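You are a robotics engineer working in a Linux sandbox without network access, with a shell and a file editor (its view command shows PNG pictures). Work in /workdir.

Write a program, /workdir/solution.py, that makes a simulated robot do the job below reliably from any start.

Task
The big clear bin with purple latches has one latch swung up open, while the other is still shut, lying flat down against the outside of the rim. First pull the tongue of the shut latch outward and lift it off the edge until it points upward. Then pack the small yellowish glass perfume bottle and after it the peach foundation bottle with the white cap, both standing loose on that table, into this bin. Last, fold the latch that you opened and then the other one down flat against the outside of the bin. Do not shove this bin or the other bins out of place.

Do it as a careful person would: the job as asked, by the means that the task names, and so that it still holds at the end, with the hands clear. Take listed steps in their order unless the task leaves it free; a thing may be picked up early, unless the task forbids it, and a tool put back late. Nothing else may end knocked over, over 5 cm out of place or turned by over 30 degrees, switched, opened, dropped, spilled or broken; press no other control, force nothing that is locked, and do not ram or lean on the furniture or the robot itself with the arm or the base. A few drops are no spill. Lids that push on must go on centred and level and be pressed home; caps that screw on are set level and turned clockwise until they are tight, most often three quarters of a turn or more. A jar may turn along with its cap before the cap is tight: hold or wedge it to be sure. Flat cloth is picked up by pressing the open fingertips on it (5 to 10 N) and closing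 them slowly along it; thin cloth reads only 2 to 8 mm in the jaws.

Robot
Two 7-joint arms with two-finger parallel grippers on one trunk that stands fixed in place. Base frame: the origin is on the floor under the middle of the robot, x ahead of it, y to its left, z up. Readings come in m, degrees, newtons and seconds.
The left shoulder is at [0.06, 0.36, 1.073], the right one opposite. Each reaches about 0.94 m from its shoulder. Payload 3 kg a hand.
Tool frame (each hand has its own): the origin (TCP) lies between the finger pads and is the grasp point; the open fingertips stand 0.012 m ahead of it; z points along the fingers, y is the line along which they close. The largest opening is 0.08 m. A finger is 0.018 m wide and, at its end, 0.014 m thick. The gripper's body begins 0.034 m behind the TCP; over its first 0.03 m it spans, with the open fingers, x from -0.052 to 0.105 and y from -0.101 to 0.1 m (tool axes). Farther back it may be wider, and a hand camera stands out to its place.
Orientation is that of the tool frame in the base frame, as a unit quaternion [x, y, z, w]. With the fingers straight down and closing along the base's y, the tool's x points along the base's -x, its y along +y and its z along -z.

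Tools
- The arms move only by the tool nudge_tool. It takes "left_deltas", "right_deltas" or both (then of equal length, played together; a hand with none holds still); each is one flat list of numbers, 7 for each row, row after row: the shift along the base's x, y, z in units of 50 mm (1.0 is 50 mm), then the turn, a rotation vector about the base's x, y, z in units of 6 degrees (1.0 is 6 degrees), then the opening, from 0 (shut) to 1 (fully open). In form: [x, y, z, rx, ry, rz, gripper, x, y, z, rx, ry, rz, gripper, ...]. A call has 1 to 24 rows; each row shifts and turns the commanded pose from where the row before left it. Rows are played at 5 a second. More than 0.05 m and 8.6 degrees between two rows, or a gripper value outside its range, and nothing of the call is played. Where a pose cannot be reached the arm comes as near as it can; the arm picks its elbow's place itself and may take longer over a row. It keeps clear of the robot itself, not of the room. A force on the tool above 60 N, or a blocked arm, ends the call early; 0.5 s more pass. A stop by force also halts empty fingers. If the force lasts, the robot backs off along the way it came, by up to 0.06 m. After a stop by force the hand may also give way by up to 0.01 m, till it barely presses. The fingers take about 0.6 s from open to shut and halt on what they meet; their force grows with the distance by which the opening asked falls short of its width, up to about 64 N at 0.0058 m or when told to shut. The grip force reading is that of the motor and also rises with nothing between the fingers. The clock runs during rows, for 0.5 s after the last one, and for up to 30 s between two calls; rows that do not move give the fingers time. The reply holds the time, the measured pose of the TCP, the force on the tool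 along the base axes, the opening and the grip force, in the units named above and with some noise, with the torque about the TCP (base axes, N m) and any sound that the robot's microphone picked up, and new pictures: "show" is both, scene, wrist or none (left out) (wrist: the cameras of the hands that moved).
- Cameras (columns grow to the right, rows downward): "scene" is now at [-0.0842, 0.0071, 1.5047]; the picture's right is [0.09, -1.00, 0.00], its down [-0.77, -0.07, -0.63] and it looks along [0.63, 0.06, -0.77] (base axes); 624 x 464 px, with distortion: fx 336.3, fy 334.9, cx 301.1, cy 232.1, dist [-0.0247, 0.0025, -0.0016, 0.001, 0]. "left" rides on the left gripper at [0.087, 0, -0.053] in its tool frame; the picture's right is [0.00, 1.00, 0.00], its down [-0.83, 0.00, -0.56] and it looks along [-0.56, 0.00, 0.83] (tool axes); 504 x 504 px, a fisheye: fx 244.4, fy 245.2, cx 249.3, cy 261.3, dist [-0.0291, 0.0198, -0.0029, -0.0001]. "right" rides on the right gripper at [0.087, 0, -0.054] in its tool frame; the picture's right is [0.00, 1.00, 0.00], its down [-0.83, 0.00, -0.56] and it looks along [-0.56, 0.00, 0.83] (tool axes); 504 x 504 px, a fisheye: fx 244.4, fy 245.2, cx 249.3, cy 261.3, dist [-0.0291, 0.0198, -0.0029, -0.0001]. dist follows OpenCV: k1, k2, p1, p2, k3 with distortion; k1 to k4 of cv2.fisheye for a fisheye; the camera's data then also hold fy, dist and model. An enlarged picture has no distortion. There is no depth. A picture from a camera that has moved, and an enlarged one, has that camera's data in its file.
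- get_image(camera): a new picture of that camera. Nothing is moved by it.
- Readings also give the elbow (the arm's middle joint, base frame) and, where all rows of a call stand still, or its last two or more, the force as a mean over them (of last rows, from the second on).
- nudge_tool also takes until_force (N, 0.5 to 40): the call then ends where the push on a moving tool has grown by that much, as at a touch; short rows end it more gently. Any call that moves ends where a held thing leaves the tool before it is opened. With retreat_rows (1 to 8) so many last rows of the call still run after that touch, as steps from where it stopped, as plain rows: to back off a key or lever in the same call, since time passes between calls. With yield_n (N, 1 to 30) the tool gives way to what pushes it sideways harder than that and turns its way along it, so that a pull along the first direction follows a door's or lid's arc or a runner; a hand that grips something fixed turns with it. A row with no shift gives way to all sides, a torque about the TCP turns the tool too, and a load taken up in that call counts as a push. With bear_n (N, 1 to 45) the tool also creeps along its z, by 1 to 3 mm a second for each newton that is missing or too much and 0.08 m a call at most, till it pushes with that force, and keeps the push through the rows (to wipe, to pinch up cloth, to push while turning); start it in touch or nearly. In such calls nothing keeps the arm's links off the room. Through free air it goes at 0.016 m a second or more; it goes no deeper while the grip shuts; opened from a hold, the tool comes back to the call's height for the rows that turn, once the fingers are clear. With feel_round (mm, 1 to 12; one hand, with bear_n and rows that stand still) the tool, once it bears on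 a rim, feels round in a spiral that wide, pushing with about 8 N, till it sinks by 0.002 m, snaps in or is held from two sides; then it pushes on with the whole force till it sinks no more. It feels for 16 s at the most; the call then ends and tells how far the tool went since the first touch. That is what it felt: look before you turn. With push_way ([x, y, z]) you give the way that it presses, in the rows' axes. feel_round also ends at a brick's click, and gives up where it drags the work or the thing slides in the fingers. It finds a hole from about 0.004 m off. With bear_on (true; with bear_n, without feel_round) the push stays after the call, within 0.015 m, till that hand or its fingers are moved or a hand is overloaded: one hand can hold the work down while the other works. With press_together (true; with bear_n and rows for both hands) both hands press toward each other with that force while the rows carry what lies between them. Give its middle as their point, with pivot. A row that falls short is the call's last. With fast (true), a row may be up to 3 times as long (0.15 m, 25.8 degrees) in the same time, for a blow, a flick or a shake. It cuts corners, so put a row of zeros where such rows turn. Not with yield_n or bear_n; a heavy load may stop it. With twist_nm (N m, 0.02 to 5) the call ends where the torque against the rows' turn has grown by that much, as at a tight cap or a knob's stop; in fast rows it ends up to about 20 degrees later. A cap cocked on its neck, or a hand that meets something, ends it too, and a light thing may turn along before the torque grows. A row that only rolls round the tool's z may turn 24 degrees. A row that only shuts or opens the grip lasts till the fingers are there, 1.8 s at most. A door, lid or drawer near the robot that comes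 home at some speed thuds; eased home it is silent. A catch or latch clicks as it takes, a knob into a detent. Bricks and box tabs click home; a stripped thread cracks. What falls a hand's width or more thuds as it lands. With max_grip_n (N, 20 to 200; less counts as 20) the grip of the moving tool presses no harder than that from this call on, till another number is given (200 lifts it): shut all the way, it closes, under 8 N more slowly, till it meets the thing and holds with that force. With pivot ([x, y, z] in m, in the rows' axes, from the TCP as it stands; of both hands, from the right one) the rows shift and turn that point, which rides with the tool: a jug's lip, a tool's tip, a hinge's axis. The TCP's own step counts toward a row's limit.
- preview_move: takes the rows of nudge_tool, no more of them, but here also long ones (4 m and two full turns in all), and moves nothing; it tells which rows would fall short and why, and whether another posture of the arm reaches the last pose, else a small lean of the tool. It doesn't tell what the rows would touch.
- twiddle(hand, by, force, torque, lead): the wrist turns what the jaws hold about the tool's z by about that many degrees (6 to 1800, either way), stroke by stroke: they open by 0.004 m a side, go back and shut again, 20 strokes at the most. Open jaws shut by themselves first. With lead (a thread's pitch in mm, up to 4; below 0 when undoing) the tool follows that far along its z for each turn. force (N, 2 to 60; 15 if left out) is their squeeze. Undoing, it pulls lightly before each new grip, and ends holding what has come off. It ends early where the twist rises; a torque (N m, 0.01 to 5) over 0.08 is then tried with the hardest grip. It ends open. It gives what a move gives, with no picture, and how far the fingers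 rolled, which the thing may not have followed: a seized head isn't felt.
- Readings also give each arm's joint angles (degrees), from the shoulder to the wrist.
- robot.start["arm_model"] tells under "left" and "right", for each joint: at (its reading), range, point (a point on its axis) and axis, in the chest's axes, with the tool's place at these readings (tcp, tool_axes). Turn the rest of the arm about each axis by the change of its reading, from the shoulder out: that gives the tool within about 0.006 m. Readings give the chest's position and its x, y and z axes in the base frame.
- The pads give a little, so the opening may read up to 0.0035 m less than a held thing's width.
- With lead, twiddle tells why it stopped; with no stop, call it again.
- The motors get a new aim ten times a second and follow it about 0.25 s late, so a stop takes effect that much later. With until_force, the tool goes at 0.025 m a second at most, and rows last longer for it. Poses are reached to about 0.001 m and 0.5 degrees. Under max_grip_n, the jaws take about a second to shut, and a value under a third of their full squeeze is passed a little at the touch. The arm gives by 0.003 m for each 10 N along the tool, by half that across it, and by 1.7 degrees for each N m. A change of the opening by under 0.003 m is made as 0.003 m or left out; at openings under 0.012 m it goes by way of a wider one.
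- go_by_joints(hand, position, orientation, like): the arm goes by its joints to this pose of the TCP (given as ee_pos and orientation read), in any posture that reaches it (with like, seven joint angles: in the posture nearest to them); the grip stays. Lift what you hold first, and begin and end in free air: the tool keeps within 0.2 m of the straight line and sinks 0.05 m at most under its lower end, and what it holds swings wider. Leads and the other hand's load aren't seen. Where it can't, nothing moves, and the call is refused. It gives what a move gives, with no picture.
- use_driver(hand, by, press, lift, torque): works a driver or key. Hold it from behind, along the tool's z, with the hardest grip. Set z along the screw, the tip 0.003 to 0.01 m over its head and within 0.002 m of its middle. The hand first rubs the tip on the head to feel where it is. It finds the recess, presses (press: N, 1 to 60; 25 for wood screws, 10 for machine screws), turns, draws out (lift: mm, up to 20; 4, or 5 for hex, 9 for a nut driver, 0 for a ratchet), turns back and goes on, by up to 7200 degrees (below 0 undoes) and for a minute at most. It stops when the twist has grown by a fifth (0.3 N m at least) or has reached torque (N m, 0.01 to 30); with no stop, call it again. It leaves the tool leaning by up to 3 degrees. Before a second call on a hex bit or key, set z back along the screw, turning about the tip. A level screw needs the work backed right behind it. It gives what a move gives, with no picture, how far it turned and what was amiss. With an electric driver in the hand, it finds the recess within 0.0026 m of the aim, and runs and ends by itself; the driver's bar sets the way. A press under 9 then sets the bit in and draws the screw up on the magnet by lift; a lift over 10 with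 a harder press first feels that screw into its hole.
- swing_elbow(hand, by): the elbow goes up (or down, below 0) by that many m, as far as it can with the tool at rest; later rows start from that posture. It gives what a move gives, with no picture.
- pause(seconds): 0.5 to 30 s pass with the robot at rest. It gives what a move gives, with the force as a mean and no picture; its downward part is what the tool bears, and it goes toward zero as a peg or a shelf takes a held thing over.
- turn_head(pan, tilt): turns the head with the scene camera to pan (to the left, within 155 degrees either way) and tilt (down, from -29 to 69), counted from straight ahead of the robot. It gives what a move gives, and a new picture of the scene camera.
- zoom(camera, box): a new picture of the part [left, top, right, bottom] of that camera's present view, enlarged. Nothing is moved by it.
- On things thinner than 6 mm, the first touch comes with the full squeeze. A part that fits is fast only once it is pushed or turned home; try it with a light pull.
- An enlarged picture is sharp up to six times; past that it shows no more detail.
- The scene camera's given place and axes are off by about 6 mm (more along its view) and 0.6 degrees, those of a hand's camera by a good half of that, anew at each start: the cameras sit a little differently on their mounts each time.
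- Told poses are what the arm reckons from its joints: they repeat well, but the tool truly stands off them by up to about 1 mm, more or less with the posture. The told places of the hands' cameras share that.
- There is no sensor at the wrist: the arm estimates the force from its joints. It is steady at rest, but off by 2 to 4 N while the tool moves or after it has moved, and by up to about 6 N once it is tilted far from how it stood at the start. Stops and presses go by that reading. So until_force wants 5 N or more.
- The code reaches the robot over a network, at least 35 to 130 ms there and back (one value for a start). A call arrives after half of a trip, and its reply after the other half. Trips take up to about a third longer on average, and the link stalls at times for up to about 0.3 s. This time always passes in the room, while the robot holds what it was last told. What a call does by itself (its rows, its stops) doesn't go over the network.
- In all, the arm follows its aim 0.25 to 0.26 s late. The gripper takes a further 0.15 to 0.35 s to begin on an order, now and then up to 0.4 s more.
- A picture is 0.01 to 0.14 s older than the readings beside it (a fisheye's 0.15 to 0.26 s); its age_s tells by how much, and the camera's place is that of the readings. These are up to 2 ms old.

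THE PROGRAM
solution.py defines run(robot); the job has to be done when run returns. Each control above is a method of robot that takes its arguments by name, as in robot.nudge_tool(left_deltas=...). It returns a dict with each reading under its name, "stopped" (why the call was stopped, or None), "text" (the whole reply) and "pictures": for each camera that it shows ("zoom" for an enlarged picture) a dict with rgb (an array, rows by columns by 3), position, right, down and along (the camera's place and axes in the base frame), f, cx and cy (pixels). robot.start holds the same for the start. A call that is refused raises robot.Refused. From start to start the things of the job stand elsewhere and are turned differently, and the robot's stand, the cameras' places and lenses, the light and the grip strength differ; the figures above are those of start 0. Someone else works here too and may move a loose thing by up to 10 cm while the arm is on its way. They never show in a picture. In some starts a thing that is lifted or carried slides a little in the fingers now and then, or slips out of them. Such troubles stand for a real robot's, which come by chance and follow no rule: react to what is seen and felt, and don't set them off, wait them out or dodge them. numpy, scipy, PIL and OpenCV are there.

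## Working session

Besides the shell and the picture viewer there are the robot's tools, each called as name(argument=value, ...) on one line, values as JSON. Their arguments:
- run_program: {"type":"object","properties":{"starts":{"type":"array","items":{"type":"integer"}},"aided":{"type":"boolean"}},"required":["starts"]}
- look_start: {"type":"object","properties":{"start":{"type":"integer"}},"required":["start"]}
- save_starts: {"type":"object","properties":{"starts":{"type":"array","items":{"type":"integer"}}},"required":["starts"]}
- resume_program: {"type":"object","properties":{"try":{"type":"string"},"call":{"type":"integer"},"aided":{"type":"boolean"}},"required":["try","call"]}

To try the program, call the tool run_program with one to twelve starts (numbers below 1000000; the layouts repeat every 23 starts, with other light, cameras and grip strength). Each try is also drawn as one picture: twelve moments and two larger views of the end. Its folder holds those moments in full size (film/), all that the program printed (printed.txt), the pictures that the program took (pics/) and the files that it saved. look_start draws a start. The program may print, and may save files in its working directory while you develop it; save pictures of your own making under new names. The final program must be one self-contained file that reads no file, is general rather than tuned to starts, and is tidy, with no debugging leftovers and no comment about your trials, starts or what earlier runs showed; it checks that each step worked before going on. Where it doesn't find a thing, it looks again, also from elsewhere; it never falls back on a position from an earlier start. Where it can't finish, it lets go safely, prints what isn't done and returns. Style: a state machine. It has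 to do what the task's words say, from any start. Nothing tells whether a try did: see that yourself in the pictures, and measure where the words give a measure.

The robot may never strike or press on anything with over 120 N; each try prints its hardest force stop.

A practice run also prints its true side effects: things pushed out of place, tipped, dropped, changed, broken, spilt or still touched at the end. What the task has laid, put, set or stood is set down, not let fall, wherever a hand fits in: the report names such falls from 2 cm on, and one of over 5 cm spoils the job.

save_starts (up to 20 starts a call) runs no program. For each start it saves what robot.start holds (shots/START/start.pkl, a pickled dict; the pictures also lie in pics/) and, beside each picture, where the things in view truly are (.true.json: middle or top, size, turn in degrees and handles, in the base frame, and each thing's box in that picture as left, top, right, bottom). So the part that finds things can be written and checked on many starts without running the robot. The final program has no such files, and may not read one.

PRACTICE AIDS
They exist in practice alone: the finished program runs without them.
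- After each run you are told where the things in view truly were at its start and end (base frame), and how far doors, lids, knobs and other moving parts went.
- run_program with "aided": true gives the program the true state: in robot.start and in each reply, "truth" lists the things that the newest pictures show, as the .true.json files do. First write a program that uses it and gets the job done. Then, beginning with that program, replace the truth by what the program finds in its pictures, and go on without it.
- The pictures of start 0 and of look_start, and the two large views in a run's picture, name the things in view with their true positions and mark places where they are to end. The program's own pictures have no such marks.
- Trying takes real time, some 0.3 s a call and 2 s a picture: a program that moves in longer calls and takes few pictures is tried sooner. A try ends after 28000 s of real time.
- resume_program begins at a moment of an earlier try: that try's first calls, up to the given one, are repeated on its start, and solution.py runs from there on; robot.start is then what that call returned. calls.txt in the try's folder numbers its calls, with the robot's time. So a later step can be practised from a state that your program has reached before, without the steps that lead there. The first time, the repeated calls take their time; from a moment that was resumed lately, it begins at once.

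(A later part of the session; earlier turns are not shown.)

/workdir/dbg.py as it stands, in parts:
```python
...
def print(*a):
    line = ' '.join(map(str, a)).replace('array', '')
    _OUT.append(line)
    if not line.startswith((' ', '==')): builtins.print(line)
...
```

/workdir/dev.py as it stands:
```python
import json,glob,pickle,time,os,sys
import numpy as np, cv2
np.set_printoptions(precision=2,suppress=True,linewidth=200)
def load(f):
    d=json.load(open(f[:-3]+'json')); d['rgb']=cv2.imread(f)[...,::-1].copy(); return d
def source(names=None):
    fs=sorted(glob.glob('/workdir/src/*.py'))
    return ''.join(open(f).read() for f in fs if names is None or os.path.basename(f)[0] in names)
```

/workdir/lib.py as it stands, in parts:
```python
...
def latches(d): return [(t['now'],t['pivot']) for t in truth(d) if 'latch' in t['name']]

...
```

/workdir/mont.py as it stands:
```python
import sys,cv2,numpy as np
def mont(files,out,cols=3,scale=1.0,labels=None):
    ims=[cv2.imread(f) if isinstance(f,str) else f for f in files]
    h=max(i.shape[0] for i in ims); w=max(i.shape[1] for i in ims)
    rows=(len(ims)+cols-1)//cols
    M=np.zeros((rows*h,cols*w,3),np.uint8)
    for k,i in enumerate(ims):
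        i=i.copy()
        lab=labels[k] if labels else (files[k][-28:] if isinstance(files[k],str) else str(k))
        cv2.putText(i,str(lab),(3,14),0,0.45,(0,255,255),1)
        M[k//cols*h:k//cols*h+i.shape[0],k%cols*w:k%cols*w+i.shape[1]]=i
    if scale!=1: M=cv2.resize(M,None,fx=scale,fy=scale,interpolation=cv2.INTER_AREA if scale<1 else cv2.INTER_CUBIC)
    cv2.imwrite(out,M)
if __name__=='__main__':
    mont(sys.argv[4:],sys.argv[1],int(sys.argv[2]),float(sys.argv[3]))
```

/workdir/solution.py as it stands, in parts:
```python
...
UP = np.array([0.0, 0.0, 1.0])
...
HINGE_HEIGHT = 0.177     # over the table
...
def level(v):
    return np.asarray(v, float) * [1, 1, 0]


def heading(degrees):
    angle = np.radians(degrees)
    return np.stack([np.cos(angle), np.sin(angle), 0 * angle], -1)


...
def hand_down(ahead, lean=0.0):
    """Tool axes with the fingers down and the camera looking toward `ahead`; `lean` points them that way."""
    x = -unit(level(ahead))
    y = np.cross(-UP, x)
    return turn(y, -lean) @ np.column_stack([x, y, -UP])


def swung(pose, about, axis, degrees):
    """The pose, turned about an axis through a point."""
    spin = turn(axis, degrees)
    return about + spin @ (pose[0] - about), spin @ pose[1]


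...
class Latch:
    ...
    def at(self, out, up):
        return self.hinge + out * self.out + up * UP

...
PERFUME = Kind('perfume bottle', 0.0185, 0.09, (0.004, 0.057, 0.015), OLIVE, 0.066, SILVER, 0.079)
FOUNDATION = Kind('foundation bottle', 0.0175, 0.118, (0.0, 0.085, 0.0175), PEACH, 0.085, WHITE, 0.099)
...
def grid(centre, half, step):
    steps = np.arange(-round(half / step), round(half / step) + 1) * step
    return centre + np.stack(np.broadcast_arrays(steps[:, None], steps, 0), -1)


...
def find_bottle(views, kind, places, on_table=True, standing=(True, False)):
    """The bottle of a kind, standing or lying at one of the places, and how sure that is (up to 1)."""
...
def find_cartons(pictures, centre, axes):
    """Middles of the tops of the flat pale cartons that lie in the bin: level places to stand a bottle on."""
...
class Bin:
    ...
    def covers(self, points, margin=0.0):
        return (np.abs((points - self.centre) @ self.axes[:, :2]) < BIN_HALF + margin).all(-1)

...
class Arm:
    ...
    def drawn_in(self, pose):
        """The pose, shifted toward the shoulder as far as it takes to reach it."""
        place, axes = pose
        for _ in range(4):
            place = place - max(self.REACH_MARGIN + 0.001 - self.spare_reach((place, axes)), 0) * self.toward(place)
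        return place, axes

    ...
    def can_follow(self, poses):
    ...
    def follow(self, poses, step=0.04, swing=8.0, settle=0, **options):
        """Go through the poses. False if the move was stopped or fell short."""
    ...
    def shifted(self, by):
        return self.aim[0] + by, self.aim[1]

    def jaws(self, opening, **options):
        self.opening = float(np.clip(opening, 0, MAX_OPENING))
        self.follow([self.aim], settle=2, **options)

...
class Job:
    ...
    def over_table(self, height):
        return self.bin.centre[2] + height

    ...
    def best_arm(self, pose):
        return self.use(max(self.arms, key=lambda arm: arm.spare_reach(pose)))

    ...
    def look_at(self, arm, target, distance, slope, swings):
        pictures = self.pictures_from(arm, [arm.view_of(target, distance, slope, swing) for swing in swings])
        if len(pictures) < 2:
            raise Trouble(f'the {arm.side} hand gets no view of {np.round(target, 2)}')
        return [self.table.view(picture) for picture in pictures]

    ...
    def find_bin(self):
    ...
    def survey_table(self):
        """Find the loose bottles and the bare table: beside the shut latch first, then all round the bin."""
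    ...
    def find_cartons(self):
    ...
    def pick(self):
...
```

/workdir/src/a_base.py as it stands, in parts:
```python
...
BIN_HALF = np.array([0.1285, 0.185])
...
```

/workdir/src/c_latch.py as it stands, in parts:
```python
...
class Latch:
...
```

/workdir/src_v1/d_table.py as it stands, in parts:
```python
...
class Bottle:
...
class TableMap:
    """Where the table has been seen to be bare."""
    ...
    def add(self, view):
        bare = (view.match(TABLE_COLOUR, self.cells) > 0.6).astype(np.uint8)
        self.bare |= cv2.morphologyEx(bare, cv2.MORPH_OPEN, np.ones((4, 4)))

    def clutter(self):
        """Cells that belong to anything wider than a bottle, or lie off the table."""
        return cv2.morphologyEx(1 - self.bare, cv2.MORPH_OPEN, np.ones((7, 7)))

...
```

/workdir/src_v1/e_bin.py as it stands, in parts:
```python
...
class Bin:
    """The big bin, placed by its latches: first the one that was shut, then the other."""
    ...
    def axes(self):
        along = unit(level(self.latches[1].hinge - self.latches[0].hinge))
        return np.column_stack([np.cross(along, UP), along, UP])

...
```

View /workdir/v/a.png

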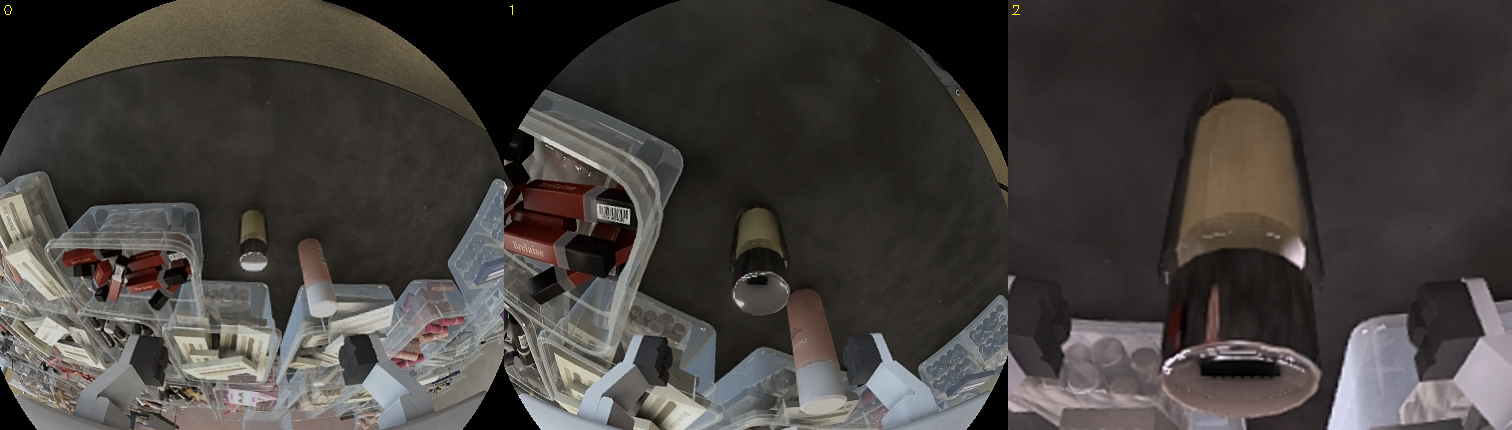

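```bash
cd /workdir && python - <<'E'
import json,glob,numpy as np
for s in [5,0,19]:
    T={}
    for f in glob.glob(f'shots/{s}/pics/*.true.json'):
        for t in json.load(open(f))['things']: T[t['name'],tuple(t['centre'])]=t
    tab=[t for t in T.values() if 'perfume' in t['name']][0]['foot_top_z'][0]
    print(s,[(t['name'],t['centre'][:2],t['size'],t['yaw'],round(t['foot_top_z'][1]-tab,3)) for t in T.values() if t['name'].endswith('bin')])
import pickle
st=pickle.load(open('runs/024_start28/states.pkl','rb'))
print([ (t['name'],t['centre'],t.get('size'),t.get('foot_top_z')) for t in st[0]['truth'] if 'latch' not in t['name']])
A={}
for f in glob.glob('shots/*/pics/*.true.json'):
    for t in json.load(open(f))['things']:
        if t['name'].endswith('bin'): A.setdefault(t['name'],set()).add(tuple(t['size']))
for f in glob.glob('runs/010_*/views.pkl'):
    T,log=pickle.load(open(f,'rb'))
    for l in log:
        for t in l[3]:
            if t['name'].endswith('bin'): A.setdefault(t['name'],set()).add(tuple(t['size']))
print(A)
E
```

```text
5 [('brow kit bin', [0.71, 0.313], [0.257, 0.37, 0.18], 5.0, 0.18)]
0 [('brow kit bin', [0.706, 0.06], [0.257, 0.37, 0.18], -1.0, 0.18)]
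19 [('brow kit bin', [0.668, 0.257], [0.257, 0.37, 0.18], -8.0, 0.18)]
[('slim perfume bottle', [0.792, -0.259, 0.786], [0.037, 0.037, 0.09], [0.741, 0.831]), ('brow kit bin', [0.71, 0.313, 0.831], [0.257, 0.37, 0.18], [0.741, 0.921]), ('peach foundation bottle', [0.833, -0.166, 0.8], [0.035, 0.035, 0.118], [0.741, 0.859])]
{'brow kit bin': {(0.257, 0.37, 0.18)}, 'mascara bin': {(0.186, 0.31, 0.125)}, 'lipstick bin': {(0.143, 0.212, 0.108)}}
```

```bash
cd /workdir && cat > collect.py <<'E'

# ---- development: views of standing and lying bottles
def _collect(self):
    rng = np.random.default_rng(int(self.robot.start['left_ee_pos'][0] * 1e4))
    self.find_bin(); self.bin.latches[0].angle = 180; self.opened = True
    self.find_cartons(); self.survey_table()
    for kind in (PERFUME, FOUNDATION):
        try:
            self.to_pack = lambda: [kind]
            self.pick()
            arm = self.hold.arm
            b = self.hold.bottle
            room = self.table.room(); ways = heading(np.arange(0, 360, 20.0))
            ij = np.round((b.base + 0.09 * ways - self.table.cells[0, 0]) / 0.01).astype(int)
            r = np.minimum(room[ij[:, 0], ij[:, 1]], 0.07) + 0.01 * rng.random(len(ways))
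            for k in np.argsort(-r):
                pose = swung(arm.shifted(-0.008 * UP), b.base + 0.012 * UP, np.cross(UP, ways[k]), 27)
                if arm.can_follow([pose]): break
            arm.follow([pose], step=0.01, swing=4, until_force=12)
            arm.jaws(0.08); self.hold = None
            arm.follow([arm.drawn_in(arm.shifted(0.08 * UP))], step=0.02)
        except Trouble as t: print(t)
    del self.to_pack
    self.robot.pause(seconds=3)
    try:
        latch = self.bin.latch(0); target = latch.at(0.27, -HINGE_HEIGHT)
        arm = self.best_arm((target + 0.2 * latch.out, hand_down(latch.ahead)))
        views = self.look_at(arm, target, 0.55, 36, (-30, 0, 30))
        places = grid(self.table.around, 0.9, 0.005).reshape(-1, 3); places = places[~self.bin.covers(places, -0.01)]
        for kind in (PERFUME, FOUNDATION): find_bottle(views, kind, places)
        for kind in (PERFUME, FOUNDATION):
            for t in [t for v in views for t in v.picture.data[0]['truth'] if kind.name in t['name']][:1]:
                c = level(t['centre'])
                vs = self.look_at(arm, c + self.over_table(0.04) * UP, 0.31, 38, (-35, 0, 35))
                find_bottle(vs, kind, grid(c + self.over_table(0) * UP, 0.15, 0.005).reshape(-1, 3))
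    except Trouble as t: print(t)
Job.run = _collect
E
cat src/*.py dbg.py collect.py > solution.py; python -c "import solution"
```

```text
(no output)
```

run_program(starts=[35,36,37,38,39,40,41,42,43,44,45], aided=true)

```text
start 35: the program ran to its end; ended at 182 s after 158 calls; force stops 0; side effects: peach foundation bottle was let fall 4 cm into its place; picture: runs/025_start35/film.png
truly, at the start (base frame, m): purple bin latch middle [0.757, 0.0, 0.915], turned to 0.0 degrees (shut 0.0, open 180.0); slim perfume bottle middle [0.621, -0.497, 0.792], turned 75.0 degrees; brow kit bin middle [0.768, 0.187, 0.837], turned -4.0 degrees; peach foundation bottle middle [0.719, -0.408, 0.806], turned -81.0 degrees; purple bin latch middle [0.78, 0.375, 0.932], turned to 180.0 degrees (shut 0.0, open 180.0)
truly, at the end (base frame, m): purple bin latch middle [0.757, 0.0, 0.915], turned to 0.0 degrees (shut 0.0, open 180.0); slim perfume bottle middle [0.62, -0.48, 0.765], turned -3.0 degrees; brow kit bin middle [0.768, 0.187, 0.837], turned -4.0 degrees; peach foundation bottle middle [0.675, -0.379, 0.764], turned -124.0 degrees; purple bin latch middle [0.78, 0.375, 0.932], turned to 180.0 degrees (shut 0.0, open 180.0); brick lipstick middle [0.77, -0.506, 0.821], turned 82.0 degrees; brick lipstick middle [0.796, -0.514, 0.836], turned 16.0 degrees; brick lipstick middle [0.752, -0.596, 0.832], turned -2.0 degrees; brick lipstick middle [0.775, -0.49, 0.788], turned -11.0 degrees; brick lipstick middle [0.796, -0.571, 0.837], turned 18.0 degrees; brick lipstick middle [0.8, -0.552, 0.821], turned 15.0 degrees; brick lipstick middle [0.825, -0.502, 0.815], turned 16.0 degrees; brick lipstick middle [0.792, -0.597, 0.836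], turned -142.0 degrees; lipstick bin middle [0.79, -0.557, 0.801], turned -4.0 degrees; lipstick bag middle [0.795, -0.557, 0.798], turned -7.0 degrees; brick lipstick middle [0.807, -0.491, 0.773], turned -170.0 degrees
truly, parts that move: purple bin latch turns from 0 (shut) to 180 (open) degrees: 0 at the start, 0 to 0 on the way, 0 at the end; purple bin latch turns from 0 (shut) to 180 (open) degrees: 180 at the start, 180 to 180 on the way, 180 at the end

start 36: the program ran to its end; ended at 184 s after 161 calls; force stops 0; side effects: peach foundation bottle was let fall 4 cm into its place; picture: runs/025_start36/film.png
truly, at the start (base frame, m): purple bin latch middle [0.691, 0.099, 0.916], turned to 0.0 degrees (shut 0.0, open 180.0); slim perfume bottle middle [0.718, 0.003, 0.793], turned 134.0 degrees; brow kit bin middle [0.674, 0.287, 0.838], turned 5.0 degrees; peach foundation bottle middle [0.547, -0.059, 0.807], turned 6.0 degrees; purple bin latch middle [0.657, 0.474, 0.933], turned to 180.0 degrees (shut 0.0, open 180.0)
truly, at the end (base frame, m): purple bin latch middle [0.691, 0.099, 0.916], turned to 0.0 degrees (shut 0.0, open 180.0); slim perfume bottle middle [0.667, -0.013, 0.765], turned 110.0 degrees; brow kit bin middle [0.674, 0.287, 0.838], turned 5.0 degrees; peach foundation bottle middle [0.617, -0.101, 0.765], turned 83.0 degrees; purple bin latch middle [0.657, 0.474, 0.933], turned to 180.0 degrees (shut 0.0, open 180.0); brick lipstick middle [0.781, -0.398, 0.822], turned 90.0 degrees; brick lipstick middle [0.784, -0.381, 0.789], turned -2.0 degrees; brick lipstick middle [0.808, -0.402, 0.838], turned 24.0 degrees; brick lipstick middle [0.803, -0.364, 0.759], turned -84.0 degrees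; wand concealer bag middle [0.449, 0.757, 0.905], turned -19.0 degrees; brick lipstick middle [0.835, -0.386, 0.816], turned 25.0 degrees; brick lipstick middle [0.815, -0.378, 0.774], turned -161.0 degrees; wand concealer bag middle [0.322, 0.828, 0.898], turned 4.0 degrees; wand concealer bag middle [0.29, 0.724, 0.843], turned 168.0 degrees; brick lipstick middle [0.817, -0.439, 0.822], turned 24.0 degrees; brick lipstick middle [0.817, -0.458, 0.838], turned 27.0 degrees
truly, parts that move: purple bin latch turns from 0 (shut) to 180 (open) degrees: 0 at the start, 0 to 0 on the way, 0 at the end; purple bin latch turns from 0 (shut) to 180 (open) degrees: 180 at the start, 180 to 180 on the way, 180 at the end

start 37: the program ran to its end; ended at 168 s after 158 calls; force stops 0; side effects: peach foundation bottle was let fall 4 cm into its place; picture: runs/025_start37/film.png
truly, at the start (base frame, m): purple bin latch middle [0.706, 0.068, 0.906], turned to 0.0 degrees (shut 0.0, open 180.0); slim perfume bottle middle [0.672, -0.474, 0.782], turned 1.0 degrees; brow kit bin middle [0.704, 0.256, 0.827], turned 1.0 degrees; peach foundation bottle middle [0.71, -0.231, 0.796], turned 167.0 degrees; purple bin latch middle [0.702, 0.444, 0.923], turned to 180.0 degrees (shut 0.0, open 180.0)
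truly, at the end (base frame, m): purple bin latch middle [0.706, 0.068, 0.906], turned to 0.0 degrees (shut 0.0, open 180.0); slim perfume bottle middle [0.665, -0.503, 0.755], turned -10.0 degrees; brow kit bin middle [0.704, 0.256, 0.827], turned 1.0 degrees; peach foundation bottle middle [0.761, -0.179, 0.754], turned -25.0 degrees; purple bin latch middle [0.702, 0.444, 0.923], turned to 180.0 degrees (shut 0.0, open 180.0); brick lipstick middle [0.757, -0.435, 0.812], turned 86.0 degrees; brick lipstick middle [0.784, -0.441, 0.827], turned 20.0 degrees; brick lipstick middle [0.761, -0.418, 0.778], turned -7.0 degrees; brick lipstick middle [0.812, -0.427, 0.806], turned 20.0 degrees; brick lipstick middle [0.782, -0.402, 0.749], turned -89.0 degrees; brick lipstick middle [0.793, -0.418, 0.764], turned -165.0 degrees; cream brow kit middle [0.951, -0.309, 0.836], turned -1.0 degrees; brick lipstick middle [0.79, -0.479, 0.812], turned 19.0 degrees; brick lipstick middle [0.789, -0.498, 0.827], turned 23.0 degrees; white brow kit middle [0.91, -0.106, 0.803], turned 100.0 degrees; lipstick bin middle [0.781, -0.484, 0.791], turned 1.0 degrees
truly, parts that move: purple bin latch turns from 0 (shut) to 180 (open) degrees: 0 at the start, 0 to 0 on the way, 0 at the end; purple bin latch turns from 0 (shut) to 180 (open) degrees: 180 at the start, 180 to 180 on the way, 180 at the end

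start 38: the program ran to its end; ended at 167 s after 157 calls; force stops 0; side effects: slim perfume bottle was let fall 3 cm into its place; picture: runs/025_start38/film.png
truly, at the start (base frame, m): purple bin latch middle [0.654, 0.014, 0.911], turned to 0.0 degrees (shut 0.0, open 180.0); slim perfume bottle middle [0.564, -0.407, 0.787], turned -80.0 degrees; brow kit bin middle [0.67, 0.201, 0.832], turned -5.0 degrees; peach foundation bottle middle [0.765, -0.323, 0.801], turned -171.0 degrees; purple bin latch middle [0.685, 0.388, 0.928], turned to 180.0 degrees (shut 0.0, open 180.0); cream brow kit middle [0.635, 0.269, 0.788], turned 103.0 degrees; cream brow kit middle [0.704, 0.253, 0.788], turned 107.0 degrees; navy brow kit middle [0.693, 0.104, 0.824], turned 103.0 degrees; mascara bag middle [0.61, 0.122, 0.8], turned 82.0 degrees; mascara bag middle [0.622, 0.288, 0.764], turned 86.0 degrees; mascara bag middle [0.716, 0.112, 0.8], turned 86.0 degrees; mascara bag middle [0.731, 0.28, 0.764], turned 86.0 degrees; mascara bag middle [0.609, 0.124, 0.764], turned 85.0 degrees; silver mascara middle [0.927, 0.359, 0.863], turned 16.0 degrees
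truly, at the end (base frame, m): purple bin latch middle [0.654, 0.014, 0.911], turned to 0.0 degrees (shut 0.0, open 180.0); slim perfume bottle middle [0.623, -0.415, 0.759], turned -92.0 degrees; brow kit bin middle [0.67, 0.201, 0.832], turned -5.0 degrees; peach foundation bottle middle [0.758, -0.266, 0.76], turned -172.0 degrees; purple bin latch middle [0.685, 0.388, 0.928], turned to 180.0 degrees (shut 0.0, open 180.0); brick lipstick middle [0.748, -0.496, 0.817], turned 82.0 degrees; brick lipstick middle [0.774, -0.504, 0.832], turned 16.0 degrees; brick lipstick middle [0.753, -0.48, 0.784], turned -11.0 degrees; brick lipstick middle [0.803, -0.492, 0.811], turned 16.0 degrees; brick lipstick middle [0.785, -0.481, 0.769], turned -169.0 degrees; brick lipstick middle [0.775, -0.465, 0.754], turned -93.0 degrees; brick lipstick middle [0.778, -0.542, 0.817], turned 15.0 degrees; brick lipstick middle [0.775, -0.561, 0.832], turned 19.0 degrees; lipstick bin middle [0.768, -0.547, 0.796], turned -3.0 degrees; lipstick bag middle [0.773, -0.547, 0.794], turned -7.0 degrees; cream brow kit middle [0.95, -0.383, 0.841], turned -5.0 degrees
truly, parts that move: purple bin latch turns from 0 (shut) to 180 (open) degrees: 0 at the start, 0 to 0 on the way, 0 at the end; purple bin latch turns from 0 (shut) to 180 (open) degrees: 180 at the start, 180 to 180 on the way, 180 at the end

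start 39: the program ran to its end; ended at 183 s after 162 calls; force stops 0; side effects: peach foundation bottle was let fall 4 cm into its place; picture: runs/025_start39/film.png
truly, at the start (base frame, m): purple bin latch middle [0.693, 0.134, 0.909], turned to 0.0 degrees (shut 0.0, open 180.0); slim perfume bottle middle [0.61, -0.303, 0.786], turned 156.0 degrees; brow kit bin middle [0.682, 0.322, 0.831], turned 3.0 degrees; peach foundation bottle middle [0.562, -0.211, 0.8], turned 1.0 degrees; purple bin latch middle [0.67, 0.509, 0.926], turned to 180.0 degrees (shut 0.0, open 180.0)
truly, at the end (base frame, m): purple bin latch middle [0.693, 0.134, 0.909], turned to 0.0 degrees (shut 0.0, open 180.0); slim perfume bottle middle [0.639, -0.359, 0.757], turned -154.0 degrees; brow kit bin middle [0.682, 0.322, 0.831], turned 3.0 degrees; peach foundation bottle middle [0.593, -0.183, 0.758], turned -46.0 degrees; purple bin latch middle [0.67, 0.509, 0.926], turned to 180.0 degrees (shut 0.0, open 180.0); brick lipstick middle [0.769, -0.366, 0.815], turned 89.0 degrees; brick lipstick middle [0.796, -0.37, 0.83], turned 23.0 degrees; brick lipstick middle [0.772, -0.349, 0.782], turned -4.0 degrees; brick lipstick middle [0.762, -0.457, 0.826], turned 5.0 degrees; brick lipstick middle [0.823, -0.355, 0.809], turned 23.0 degrees; brick lipstick middle [0.804, -0.408, 0.815], turned 22.0 degrees; brick lipstick middle [0.803, -0.427, 0.831], turned 25.0 degrees; brick lipstick middle [0.792, -0.332, 0.752], turned -86.0 degrees; brick lipstick middle [0.804, -0.347, 0.767], turned -163.0 degrees; lipstick bin middle [0.795, -0.414, 0.795], turned 3.0 degrees; lipstick bag middle [0.8, -0.414, 0.792], turned 0.0 degrees
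truly, parts that move: purple bin latch turns from 0 (shut) to 180 (open) degrees: 0 at the start, 0 to 0 on the way, 0 at the end; purple bin latch turns from 0 (shut) to 180 (open) degrees: 180 at the start, 180 to 180 on the way, 180 at the end

start 40: the program ran to its end; ended at 147 s after 134 calls; force stops 0; side effects: none; picture: runs/025_start40/film.png
truly, at the start (base frame, m): purple bin latch middle [0.728, 0.08, 0.906], turned to 0.0 degrees (shut 0.0, open 180.0); slim perfume bottle middle [0.648, -0.033, 0.782], turned -28.0 degrees; brow kit bin middle [0.735, 0.268, 0.827], turned -2.0 degrees; peach foundation bottle middle [0.645, -0.298, 0.796], turned 135.0 degrees; purple bin latch middle [0.743, 0.456, 0.923], turned to 180.0 degrees (shut 0.0, open 180.0); navy brow kit middle [0.763, 0.172, 0.819], turned 106.0 degrees; mascara bag middle [0.679, 0.186, 0.795], turned 85.0 degrees
truly, at the end (base frame, m): purple bin latch middle [0.728, 0.08, 0.906], turned to 0.0 degrees (shut 0.0, open 180.0); slim perfume bottle middle [0.648, -0.033, 0.782], turned -28.0 degrees; brow kit bin middle [0.735, 0.268, 0.827], turned -2.0 degrees; peach foundation bottle middle [0.65, -0.244, 0.755], turned 175.0 degrees; purple bin latch middle [0.743, 0.456, 0.923], turned to 180.0 degrees (shut 0.0, open 180.0); brick lipstick middle [0.752, -0.425, 0.812], turned 83.0 degrees; brick lipstick middle [0.779, -0.432, 0.827], turned 17.0 degrees; brick lipstick middle [0.757, -0.409, 0.778], turned -10.0 degrees; brick lipstick middle [0.736, -0.515, 0.823], turned 0.0 degrees; brick lipstick middle [0.807, -0.42, 0.806], turned 17.0 degrees; brick lipstick middle [0.783, -0.471, 0.812], turned 16.0 degrees; brick lipstick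 middle [0.78, -0.489, 0.827], turned 20.0 degrees; brick lipstick middle [0.779, -0.394, 0.749], turned -92.0 degrees; brick lipstick middle [0.789, -0.41, 0.764], turned -168.0 degrees; lipstick bin middle [0.773, -0.475, 0.791], turned -2.0 degrees; lipstick bag middle [0.778, -0.476, 0.789], turned -6.0 degrees
truly, parts that move: purple bin latch turns from 0 (shut) to 180 (open) degrees: 0 at the start, 0 to 0 on the way, 0 at the end; purple bin latch turns from 0 (shut) to 180 (open) degrees: 180 at the start, 180 to 180 on the way, 180 at the end
no hand has room to take the perfume bottle

start 41: the program ran to its end; ended at 156 s after 151 calls; force stops 0; side effects: none; picture: runs/025_start41/film.png
truly, at the start (base frame, m): purple bin latch middle [0.722, 0.104, 0.914], turned to 0.0 degrees (shut 0.0, open 180.0); slim perfume bottle middle [0.836, -0.3, 0.791], turned -16.0 degrees; brow kit bin middle [0.718, 0.292, 0.836], turned 1.0 degrees; peach foundation bottle middle [0.671, -0.248, 0.805], turned 68.0 degrees; purple bin latch middle [0.713, 0.48, 0.931], turned to 180.0 degrees (shut 0.0, open 180.0); brick lipstick middle [0.807, -0.403, 0.835], turned 21.0 degrees; brick lipstick middle [0.78, -0.398, 0.82], turned 87.0 degrees; white brow kit middle [0.928, -0.067, 0.811], turned 101.0 degrees; brick lipstick middle [0.835, -0.389, 0.814], turned 21.0 degrees; brick lipstick middle [0.784, -0.381, 0.787], turned -6.0 degrees
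truly, at the end (base frame, m): purple bin latch middle [0.722, 0.104, 0.914], turned to 0.0 degrees (shut 0.0, open 180.0); slim perfume bottle middle [0.836, -0.3, 0.791], turned -16.0 degrees; brow kit bin middle [0.718, 0.292, 0.836], turned 1.0 degrees; peach foundation bottle middle [0.709, -0.21, 0.763], turned 152.0 degrees; purple bin latch middle [0.713, 0.48, 0.931], turned to 180.0 degrees (shut 0.0, open 180.0); brick lipstick middle [0.78, -0.398, 0.82], turned 87.0 degrees; brick lipstick middle [0.807, -0.403, 0.835], turned 21.0 degrees; brick lipstick middle [0.784, -0.381, 0.787], turned -6.0 degrees; brick lipstick middle [0.835, -0.389, 0.814], turned 21.0 degrees; brick lipstick middle [0.814, -0.441, 0.82], turned 20.0 degrees; brick lipstick middle [0.812, -0.46, 0.836], turned 23.0 degrees; brick lipstick middle [0.77, -0.489, 0.831], turned 3.0 degrees; brick lipstick middle [0.816, -0.38, 0.772], turned -165.0 degrees; brick lipstick middle [0.804, -0.365, 0.757], turned -88.0 degrees; lipstick bin middle [0.805, -0.447, 0.8], turned 1.0 degrees; lipstick bag middle [0.809, -0.447, 0.797], turned -2.0 degrees
truly, parts that move: purple bin latch turns from 0 (shut) to 180 (open) degrees: 0 at the start, 0 to 0 on the way, 0 at the end; purple bin latch turns from 0 (shut) to 180 (open) degrees: 180 at the start, 180 to 180 on the way, 180 at the end
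the right hand did not get through: stopped in row 3 (right hand): the force on the tool changed by as much as was asked; the commanded pose now lies on the row's line, as far along as the tool got

start 42: the program ran to its end; ended at 168 s after 158 calls; force stops 0; side effects: slim perfume bottle was let fall 3 cm into its place; picture: runs/025_start42/film.png
truly, at the start (base frame, m): purple bin latch middle [0.64, 0.071, 0.909], turned to 0.0 degrees (shut 0.0, open 180.0); slim perfume bottle middle [0.646, -0.31, 0.786], turned 153.0 degrees; brow kit bin middle [0.668, 0.257, 0.831], turned -8.0 degrees; peach foundation bottle middle [0.806, -0.096, 0.8], turned -9.0 degrees; purple bin latch middle [0.695, 0.443, 0.926], turned to 180.0 degrees (shut 0.0, open 180.0); cream brow kit middle [0.637, 0.327, 0.787], turned 99.0 degrees; mascara bag middle [0.603, 0.182, 0.799], turned 79.0 degrees; mascara bag middle [0.626, 0.347, 0.763], turned 82.0 degrees
truly, at the end (base frame, m): purple bin latch middle [0.64, 0.071, 0.909], turned to 0.0 degrees (shut 0.0, open 180.0); slim perfume bottle middle [0.7, -0.321, 0.758], turned 72.0 degrees; brow kit bin middle [0.668, 0.257, 0.831], turned -8.0 degrees; peach foundation bottle middle [0.769, -0.143, 0.758], turned 171.0 degrees; purple bin latch middle [0.695, 0.443, 0.926], turned to 180.0 degrees (shut 0.0, open 180.0); white brow kit middle [0.921, -0.148, 0.807], turned 97.0 degrees; cream brow kit middle [0.916, -0.142, 0.789], turned -96.0 degrees; white brow kit middle [0.963, -0.145, 0.828], turned 67.0 degrees; brick lipstick middle [0.752, -0.469, 0.815], turned 83.0 degrees; brick lipstick middle [0.779, -0.476, 0.831], turned 17.0 degrees; cream brow kit middle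 [0.952, -0.353, 0.84], turned -4.0 degrees; brick lipstick middle [0.757, -0.453, 0.782], turned -10.0 degrees; brick lipstick middle [0.808, -0.464, 0.809], turned 17.0 degrees; white brow kit middle [0.971, -0.185, 0.801], turned 79.0 degrees; brick lipstick middle [0.779, -0.438, 0.752], turned -92.0 degrees; brick lipstick middle [0.789, -0.454, 0.767], turned -168.0 degrees
truly, parts that move: purple bin latch turns from 0 (shut) to 180 (open) degrees: 0 at the start, 0 to 0 on the way, 0 at the end; purple bin latch turns from 0 (shut) to 180 (open) degrees: 180 at the start, 180 to 180 on the way, 180 at the end

start 43: the program ran to its end; ended at 168 s after 157 calls; force stops 0; side effects: slim perfume bottle was let fall 3 cm into its place; picture: runs/025_start43/film.png
truly, at the start (base frame, m): purple bin latch middle [0.685, -0.041, 0.913], turned to 0.0 degrees (shut 0.0, open 180.0); slim perfume bottle middle [0.779, -0.357, 0.79], turned -145.0 degrees; brow kit bin middle [0.7, 0.147, 0.835], turned -4.0 degrees; peach foundation bottle middle [0.708, -0.252, 0.804], turned 55.0 degrees; purple bin latch middle [0.715, 0.334, 0.93], turned to 180.0 degrees (shut 0.0, open 180.0); cream brow kit middle [0.665, 0.214, 0.791], turned 103.0 degrees
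truly, at the end (base frame, m): purple bin latch middle [0.685, -0.041, 0.913], turned to 0.0 degrees (shut 0.0, open 180.0); slim perfume bottle middle [0.758, -0.342, 0.762], turned -130.0 degrees; brow kit bin middle [0.7, 0.147, 0.835], turned -4.0 degrees; peach foundation bottle middle [0.761, -0.261, 0.762], turned 55.0 degrees; purple bin latch middle [0.715, 0.334, 0.93], turned to 180.0 degrees (shut 0.0, open 180.0); brick lipstick middle [0.801, -0.475, 0.819], turned 84.0 degrees; brick lipstick middle [0.828, -0.482, 0.835], turned 19.0 degrees; brick lipstick middle [0.806, -0.458, 0.786], turned -8.0 degrees; brick lipstick middle [0.856, -0.468, 0.813], turned 19.0 degrees; brick lipstick middle [0.827, -0.443, 0.756], turned -90.0 degrees; brick lipstick middle [0.833, -0.52, 0.819], turned 18.0 degrees; brick lipstick middle [0.838, -0.459, 0.771], turned -167.0 degrees; brick lipstick middle [0.831, -0.539, 0.835], turned 21.0 degrees; brick lipstick middle [0.788, -0.566, 0.83], turned 1.0 degrees; lipstick bin middle [0.824, -0.525, 0.799], turned -1.0 degrees; lipstick bag middle [0.829, -0.525, 0.796], turned -4.0 degrees
truly, parts that move: purple bin latch turns from 0 (shut) to 180 (open) degrees: 0 at the start, 0 to 0 on the way, 0 at the end; purple bin latch turns from 0 (shut) to 180 (open) degrees: 180 at the start, 180 to 180 on the way, 180 at the end

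start 44: the program ran to its end; ended at 174 s after 158 calls; force stops 0; side effects: slim perfume bottle was let fall 3 cm into its place; peach foundation bottle was let fall 4 cm into its place; picture: runs/025_start44/film.png
truly, at the start (base frame, m): purple bin latch middle [0.634, 0.113, 0.918], turned to 0.0 degrees (shut 0.0, open 180.0); slim perfume bottle middle [0.667, -0.31, 0.795], turned -68.0 degrees; brow kit bin middle [0.647, 0.3, 0.84], turned -4.0 degrees; peach foundation bottle middle [0.537, -0.322, 0.809], turned 46.0 degrees; purple bin latch middle [0.659, 0.488, 0.935], turned to 180.0 degrees (shut 0.0, open 180.0); cream brow kit middle [0.611, 0.368, 0.796], turned 104.0 degrees; mascara bag middle [0.588, 0.22, 0.808], turned 83.0 degrees
truly, at the end (base frame, m): purple bin latch middle [0.634, 0.113, 0.918], turned to 0.0 degrees (shut 0.0, open 180.0); slim perfume bottle middle [0.629, -0.32, 0.767], turned -94.0 degrees; brow kit bin middle [0.647, 0.3, 0.84], turned -4.0 degrees; peach foundation bottle middle [0.57, -0.289, 0.767], turned -27.0 degrees; purple bin latch middle [0.659, 0.488, 0.935], turned to 180.0 degrees (shut 0.0, open 180.0); brick lipstick middle [0.727, -0.434, 0.824], turned 85.0 degrees; brick lipstick middle [0.754, -0.44, 0.839], turned 19.0 degrees; brick lipstick middle [0.731, -0.417, 0.791], turned -7.0 degrees; brick lipstick middle [0.715, -0.525, 0.835], turned 2.0 degrees; brick lipstick middle [0.758, -0.497, 0.84], turned 22.0 degrees; brick lipstick middle [0.76, -0.478, 0.824], turned 19.0 degrees; brick lipstick middle [0.782, -0.426, 0.818], turned 20.0 degrees; lipstick bin middle [0.751, -0.483, 0.804], turned 0.0 degrees; brick lipstick middle [0.756, -0.524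, 0.839], turned -138.0 degrees; lipstick bag middle [0.755, -0.483, 0.801], turned -3.0 degrees; brick lipstick middle [0.752, -0.402, 0.761], turned -90.0 degrees
truly, parts that move: purple bin latch turns from 0 (shut) to 180 (open) degrees: 0 at the start, 0 to 0 on the way, 0 at the end; purple bin latch turns from 0 (shut) to 180 (open) degrees: 180 at the start, 180 to 180 on the way, 180 at the end

start 45: the program ran to its end; ended at 169 s after 158 calls; force stops 0; side effects: slim perfume bottle was let fall 3 cm into its place; peach foundation bottle was let fall 4 cm into its place; picture: runs/025_start45/film.png
truly, at the start (base frame, m): purple bin latch middle [0.603, 0.075, 0.914], turned to 0.0 degrees (shut 0.0, open 180.0); slim perfume bottle middle [0.577, -0.243, 0.791], turned 6.0 degrees; brow kit bin middle [0.639, 0.26, 0.836], turned -11.0 degrees; peach foundation bottle middle [0.652, -0.276, 0.805], turned -170.0 degrees; purple bin latch middle [0.674, 0.445, 0.931], turned to 180.0 degrees (shut 0.0, open 180.0); brick lipstick middle [0.789, -0.361, 0.836], turned 22.0 degrees; brick lipstick middle [0.762, -0.356, 0.82], turned 88.0 degrees; brick lipstick middle [0.817, -0.346, 0.814], turned 22.0 degrees; cream brow kit middle [0.951, -0.223, 0.845], turned 1.0 degrees; white brow kit middle [0.904, -0.022, 0.812], turned 102.0 degrees; brick lipstick middle [0.766, -0.339, 0.787], turned -5.0 degrees; white brow kit middle [0.945, -0.015, 0.833], turned 72.0 degrees; cream brow kit middle [0.898, -0.016, 0.794], turned -91.0 degrees; navy brow kit middle [0.652, 0.161, 0.828], turned 97.0 degrees; brick lipstick middle [0.797, -0.399, 0.82], turned 21.0 degrees; brick lipstick middle [0.796, -0.417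, 0.836], turned 25.0 degrees
truly, at the end (base frame, m): purple bin latch middle [0.603, 0.075, 0.914], turned to 0.0 degrees (shut 0.0, open 180.0); slim perfume bottle middle [0.58, -0.185, 0.762], turned -25.0 degrees; brow kit bin middle [0.639, 0.26, 0.836], turned -11.0 degrees; peach foundation bottle middle [0.71, -0.256, 0.763], turned -53.0 degrees; purple bin latch middle [0.674, 0.445, 0.931], turned to 180.0 degrees (shut 0.0, open 180.0); brick lipstick middle [0.762, -0.356, 0.82], turned 88.0 degrees; brick lipstick middle [0.789, -0.361, 0.836], turned 22.0 degrees; brick lipstick middle [0.754, -0.447, 0.831], turned 4.0 degrees; brick lipstick middle [0.796, -0.417, 0.836], turned 25.0 degrees; brick lipstick middle [0.766, -0.339, 0.787], turned -5.0 degrees; brick lipstick middle [0.797, -0.399, 0.82], turned 21.0 degrees; brick lipstick middle [0.817, -0.346, 0.814], turned 22.0 degrees; brick lipstick middle [0.794, -0.444, 0.835], turned -136.0 degrees; lipstick bin middle [0.788, -0.404, 0.8], turned 3.0 degrees; lipstick bag middle [0.792, -0.404, 0.797], turned -1.0 degrees; brick lipstick middle [0.797, -0.337, 0.772], turned -163.0 degrees
truly, parts that move: purple bin latch turns from 0 (shut) to 180 (open) degrees: 0 at the start, 0 to 0 on the way, 0 at the end; purple bin latch turns from 0 (shut) to 180 (open) degrees: 180 at the start, 180 to 180 on the way, 180 at the end
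```

```bash
cd /workdir && cat > hz.py <<'E'
from dev import *
from mont import mont
exec(source())
class Fake:
    Refused=type('Refused',(Exception,),{})
    def preview_move(self,**k): return {'text':''}
def run_of(s): return f'runs/024_start{s}' if s<35 else f'runs/025_start{s}'
def job_of(run,i=0):
    start,states=pickle.load(open(run+'/states.pkl','rb'))
    r=Fake(); r.start=start; j=Job(r)
    name,L,around,bare,cartons,loose,packed=states[i]
    K={k.name:k for k in (PERFUME,FOUNDATION)}
    j.bin=Bin([Latch(*l) for l in L]); j.table=TableMap(around); j.table.bare=bare; j.cartons=cartons; j.opened=True
    j.loose={K[k]:Bottle(K[k],*b) for k,b in loose.items()}; j.packed={K[k]:Bottle(K[k],*b) for k,b in packed.items()}
    return j
def map_image(j,x0=0.35,x1=1.05,y0=-0.6,y1=0.3,k=500,mask=None):
    xs=np.arange(x1,x0,-1/k); ys=np.arange(y1,y0,-1/k)
    c=j.table.cells[0,0]; I=np.clip(np.round((xs-c[0])/j.table.CELL).astype(int),0,len(j.table.bare)-1); J=np.clip(np.round((ys-c[1])/j.table.CELL).astype(int),0,len(j.table.bare)-1)
    col=np.zeros(j.table.bare.shape+(3,),np.uint8); col[:]=(0,160,160); col[j.table.bare>0]=(70,70,70); col[(j.table.clutter() if mask is None else mask)>0]=(60,60,200)
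    im=np.ascontiguousarray(col[I][:,J])
    px=lambda p:(int((y1-p[1])*k),int((x1-p[0])*k))
    for b in list(j.loose.values())+list(j.packed.values()): cv2.line(im,px(b.base),px(b.base+b.axis*b.kind.height),(0,255,0) if b.kind is PERFUME else (200,200,255),int(0.036*k))
    cv2.polylines(im,[np.array([px(j.bin.centre+j.bin.axes[:,:2]@(BIN_HALF*s)) for s in [(1,1),(1,-1),(-1,-1),(-1,1)]])],True,(255,255,0),1)
    return im,px
if __name__=='__main__':
    S=list(map(int,sys.argv[1:]))
    mont([map_image(job_of(run_of(s),1))[0] for s in S],'v/a.png',3,1.0,S)
E
python hz.py 23 28 40 41 36 43; sed -n '/find_cartons/,$p' runs/025_start40/trace.txt | head -8 | cut -c1-150;  sed -n '/find_cartons/,$p' runs/025_start41/trace.txt | head -10 | cut -c1-150
```

```text
== find_cartons t=51
   cartons [([0.695, 0.332, 0.793]), ([0.765, 0.319, 0.793])]
== survey_table t=64
   find perf 3 (0, ([ 0.652, -0.03 ,  0.756])) 0.53 [([  4.,   3., -26.])]
   find foun 3 (1, ([ 0.644, -0.299,  0.797])) 0.70 [([-1., -1.,  1.])]
== pick t=80
no hand has room to take the perfume bottle
== pick t=80
== find_cartons t=47
   cartons [([0.746, 0.345, 0.797]), ([0.673, 0.355, 0.797])]
== survey_table t=60
   find perf 3 (1, ([ 0.84 , -0.297,  0.79 ])) 0.55 [([ 4.,  3., -1.])]
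   find foun 3 (1, ([ 0.672, -0.246,  0.804])) 0.47 [([ 1.,  2., -1.])]
== pick t=74
   find perf 3 (1, ([ 0.838, -0.299,  0.79 ])) 0.49 [([ 2.,  1., -1.])]
   find perf 1 (1, ([ 0.839, -0.304,  0.79 ])) 0.69 [([ 3., -4., -1.])]
    right False [ 0.839 -0.3    0.865] to [ 0.838 -0.299  0.824] lean 12 w 80.1 [-0.6 -0.6  0.5] tq 0.22 g 0 stopped in row 3 (right hand): touch; the
the right hand did not get through: stopped in row 3 (right hand): the force on the tool changed by as much as was asked; the commanded pose now lies 
```

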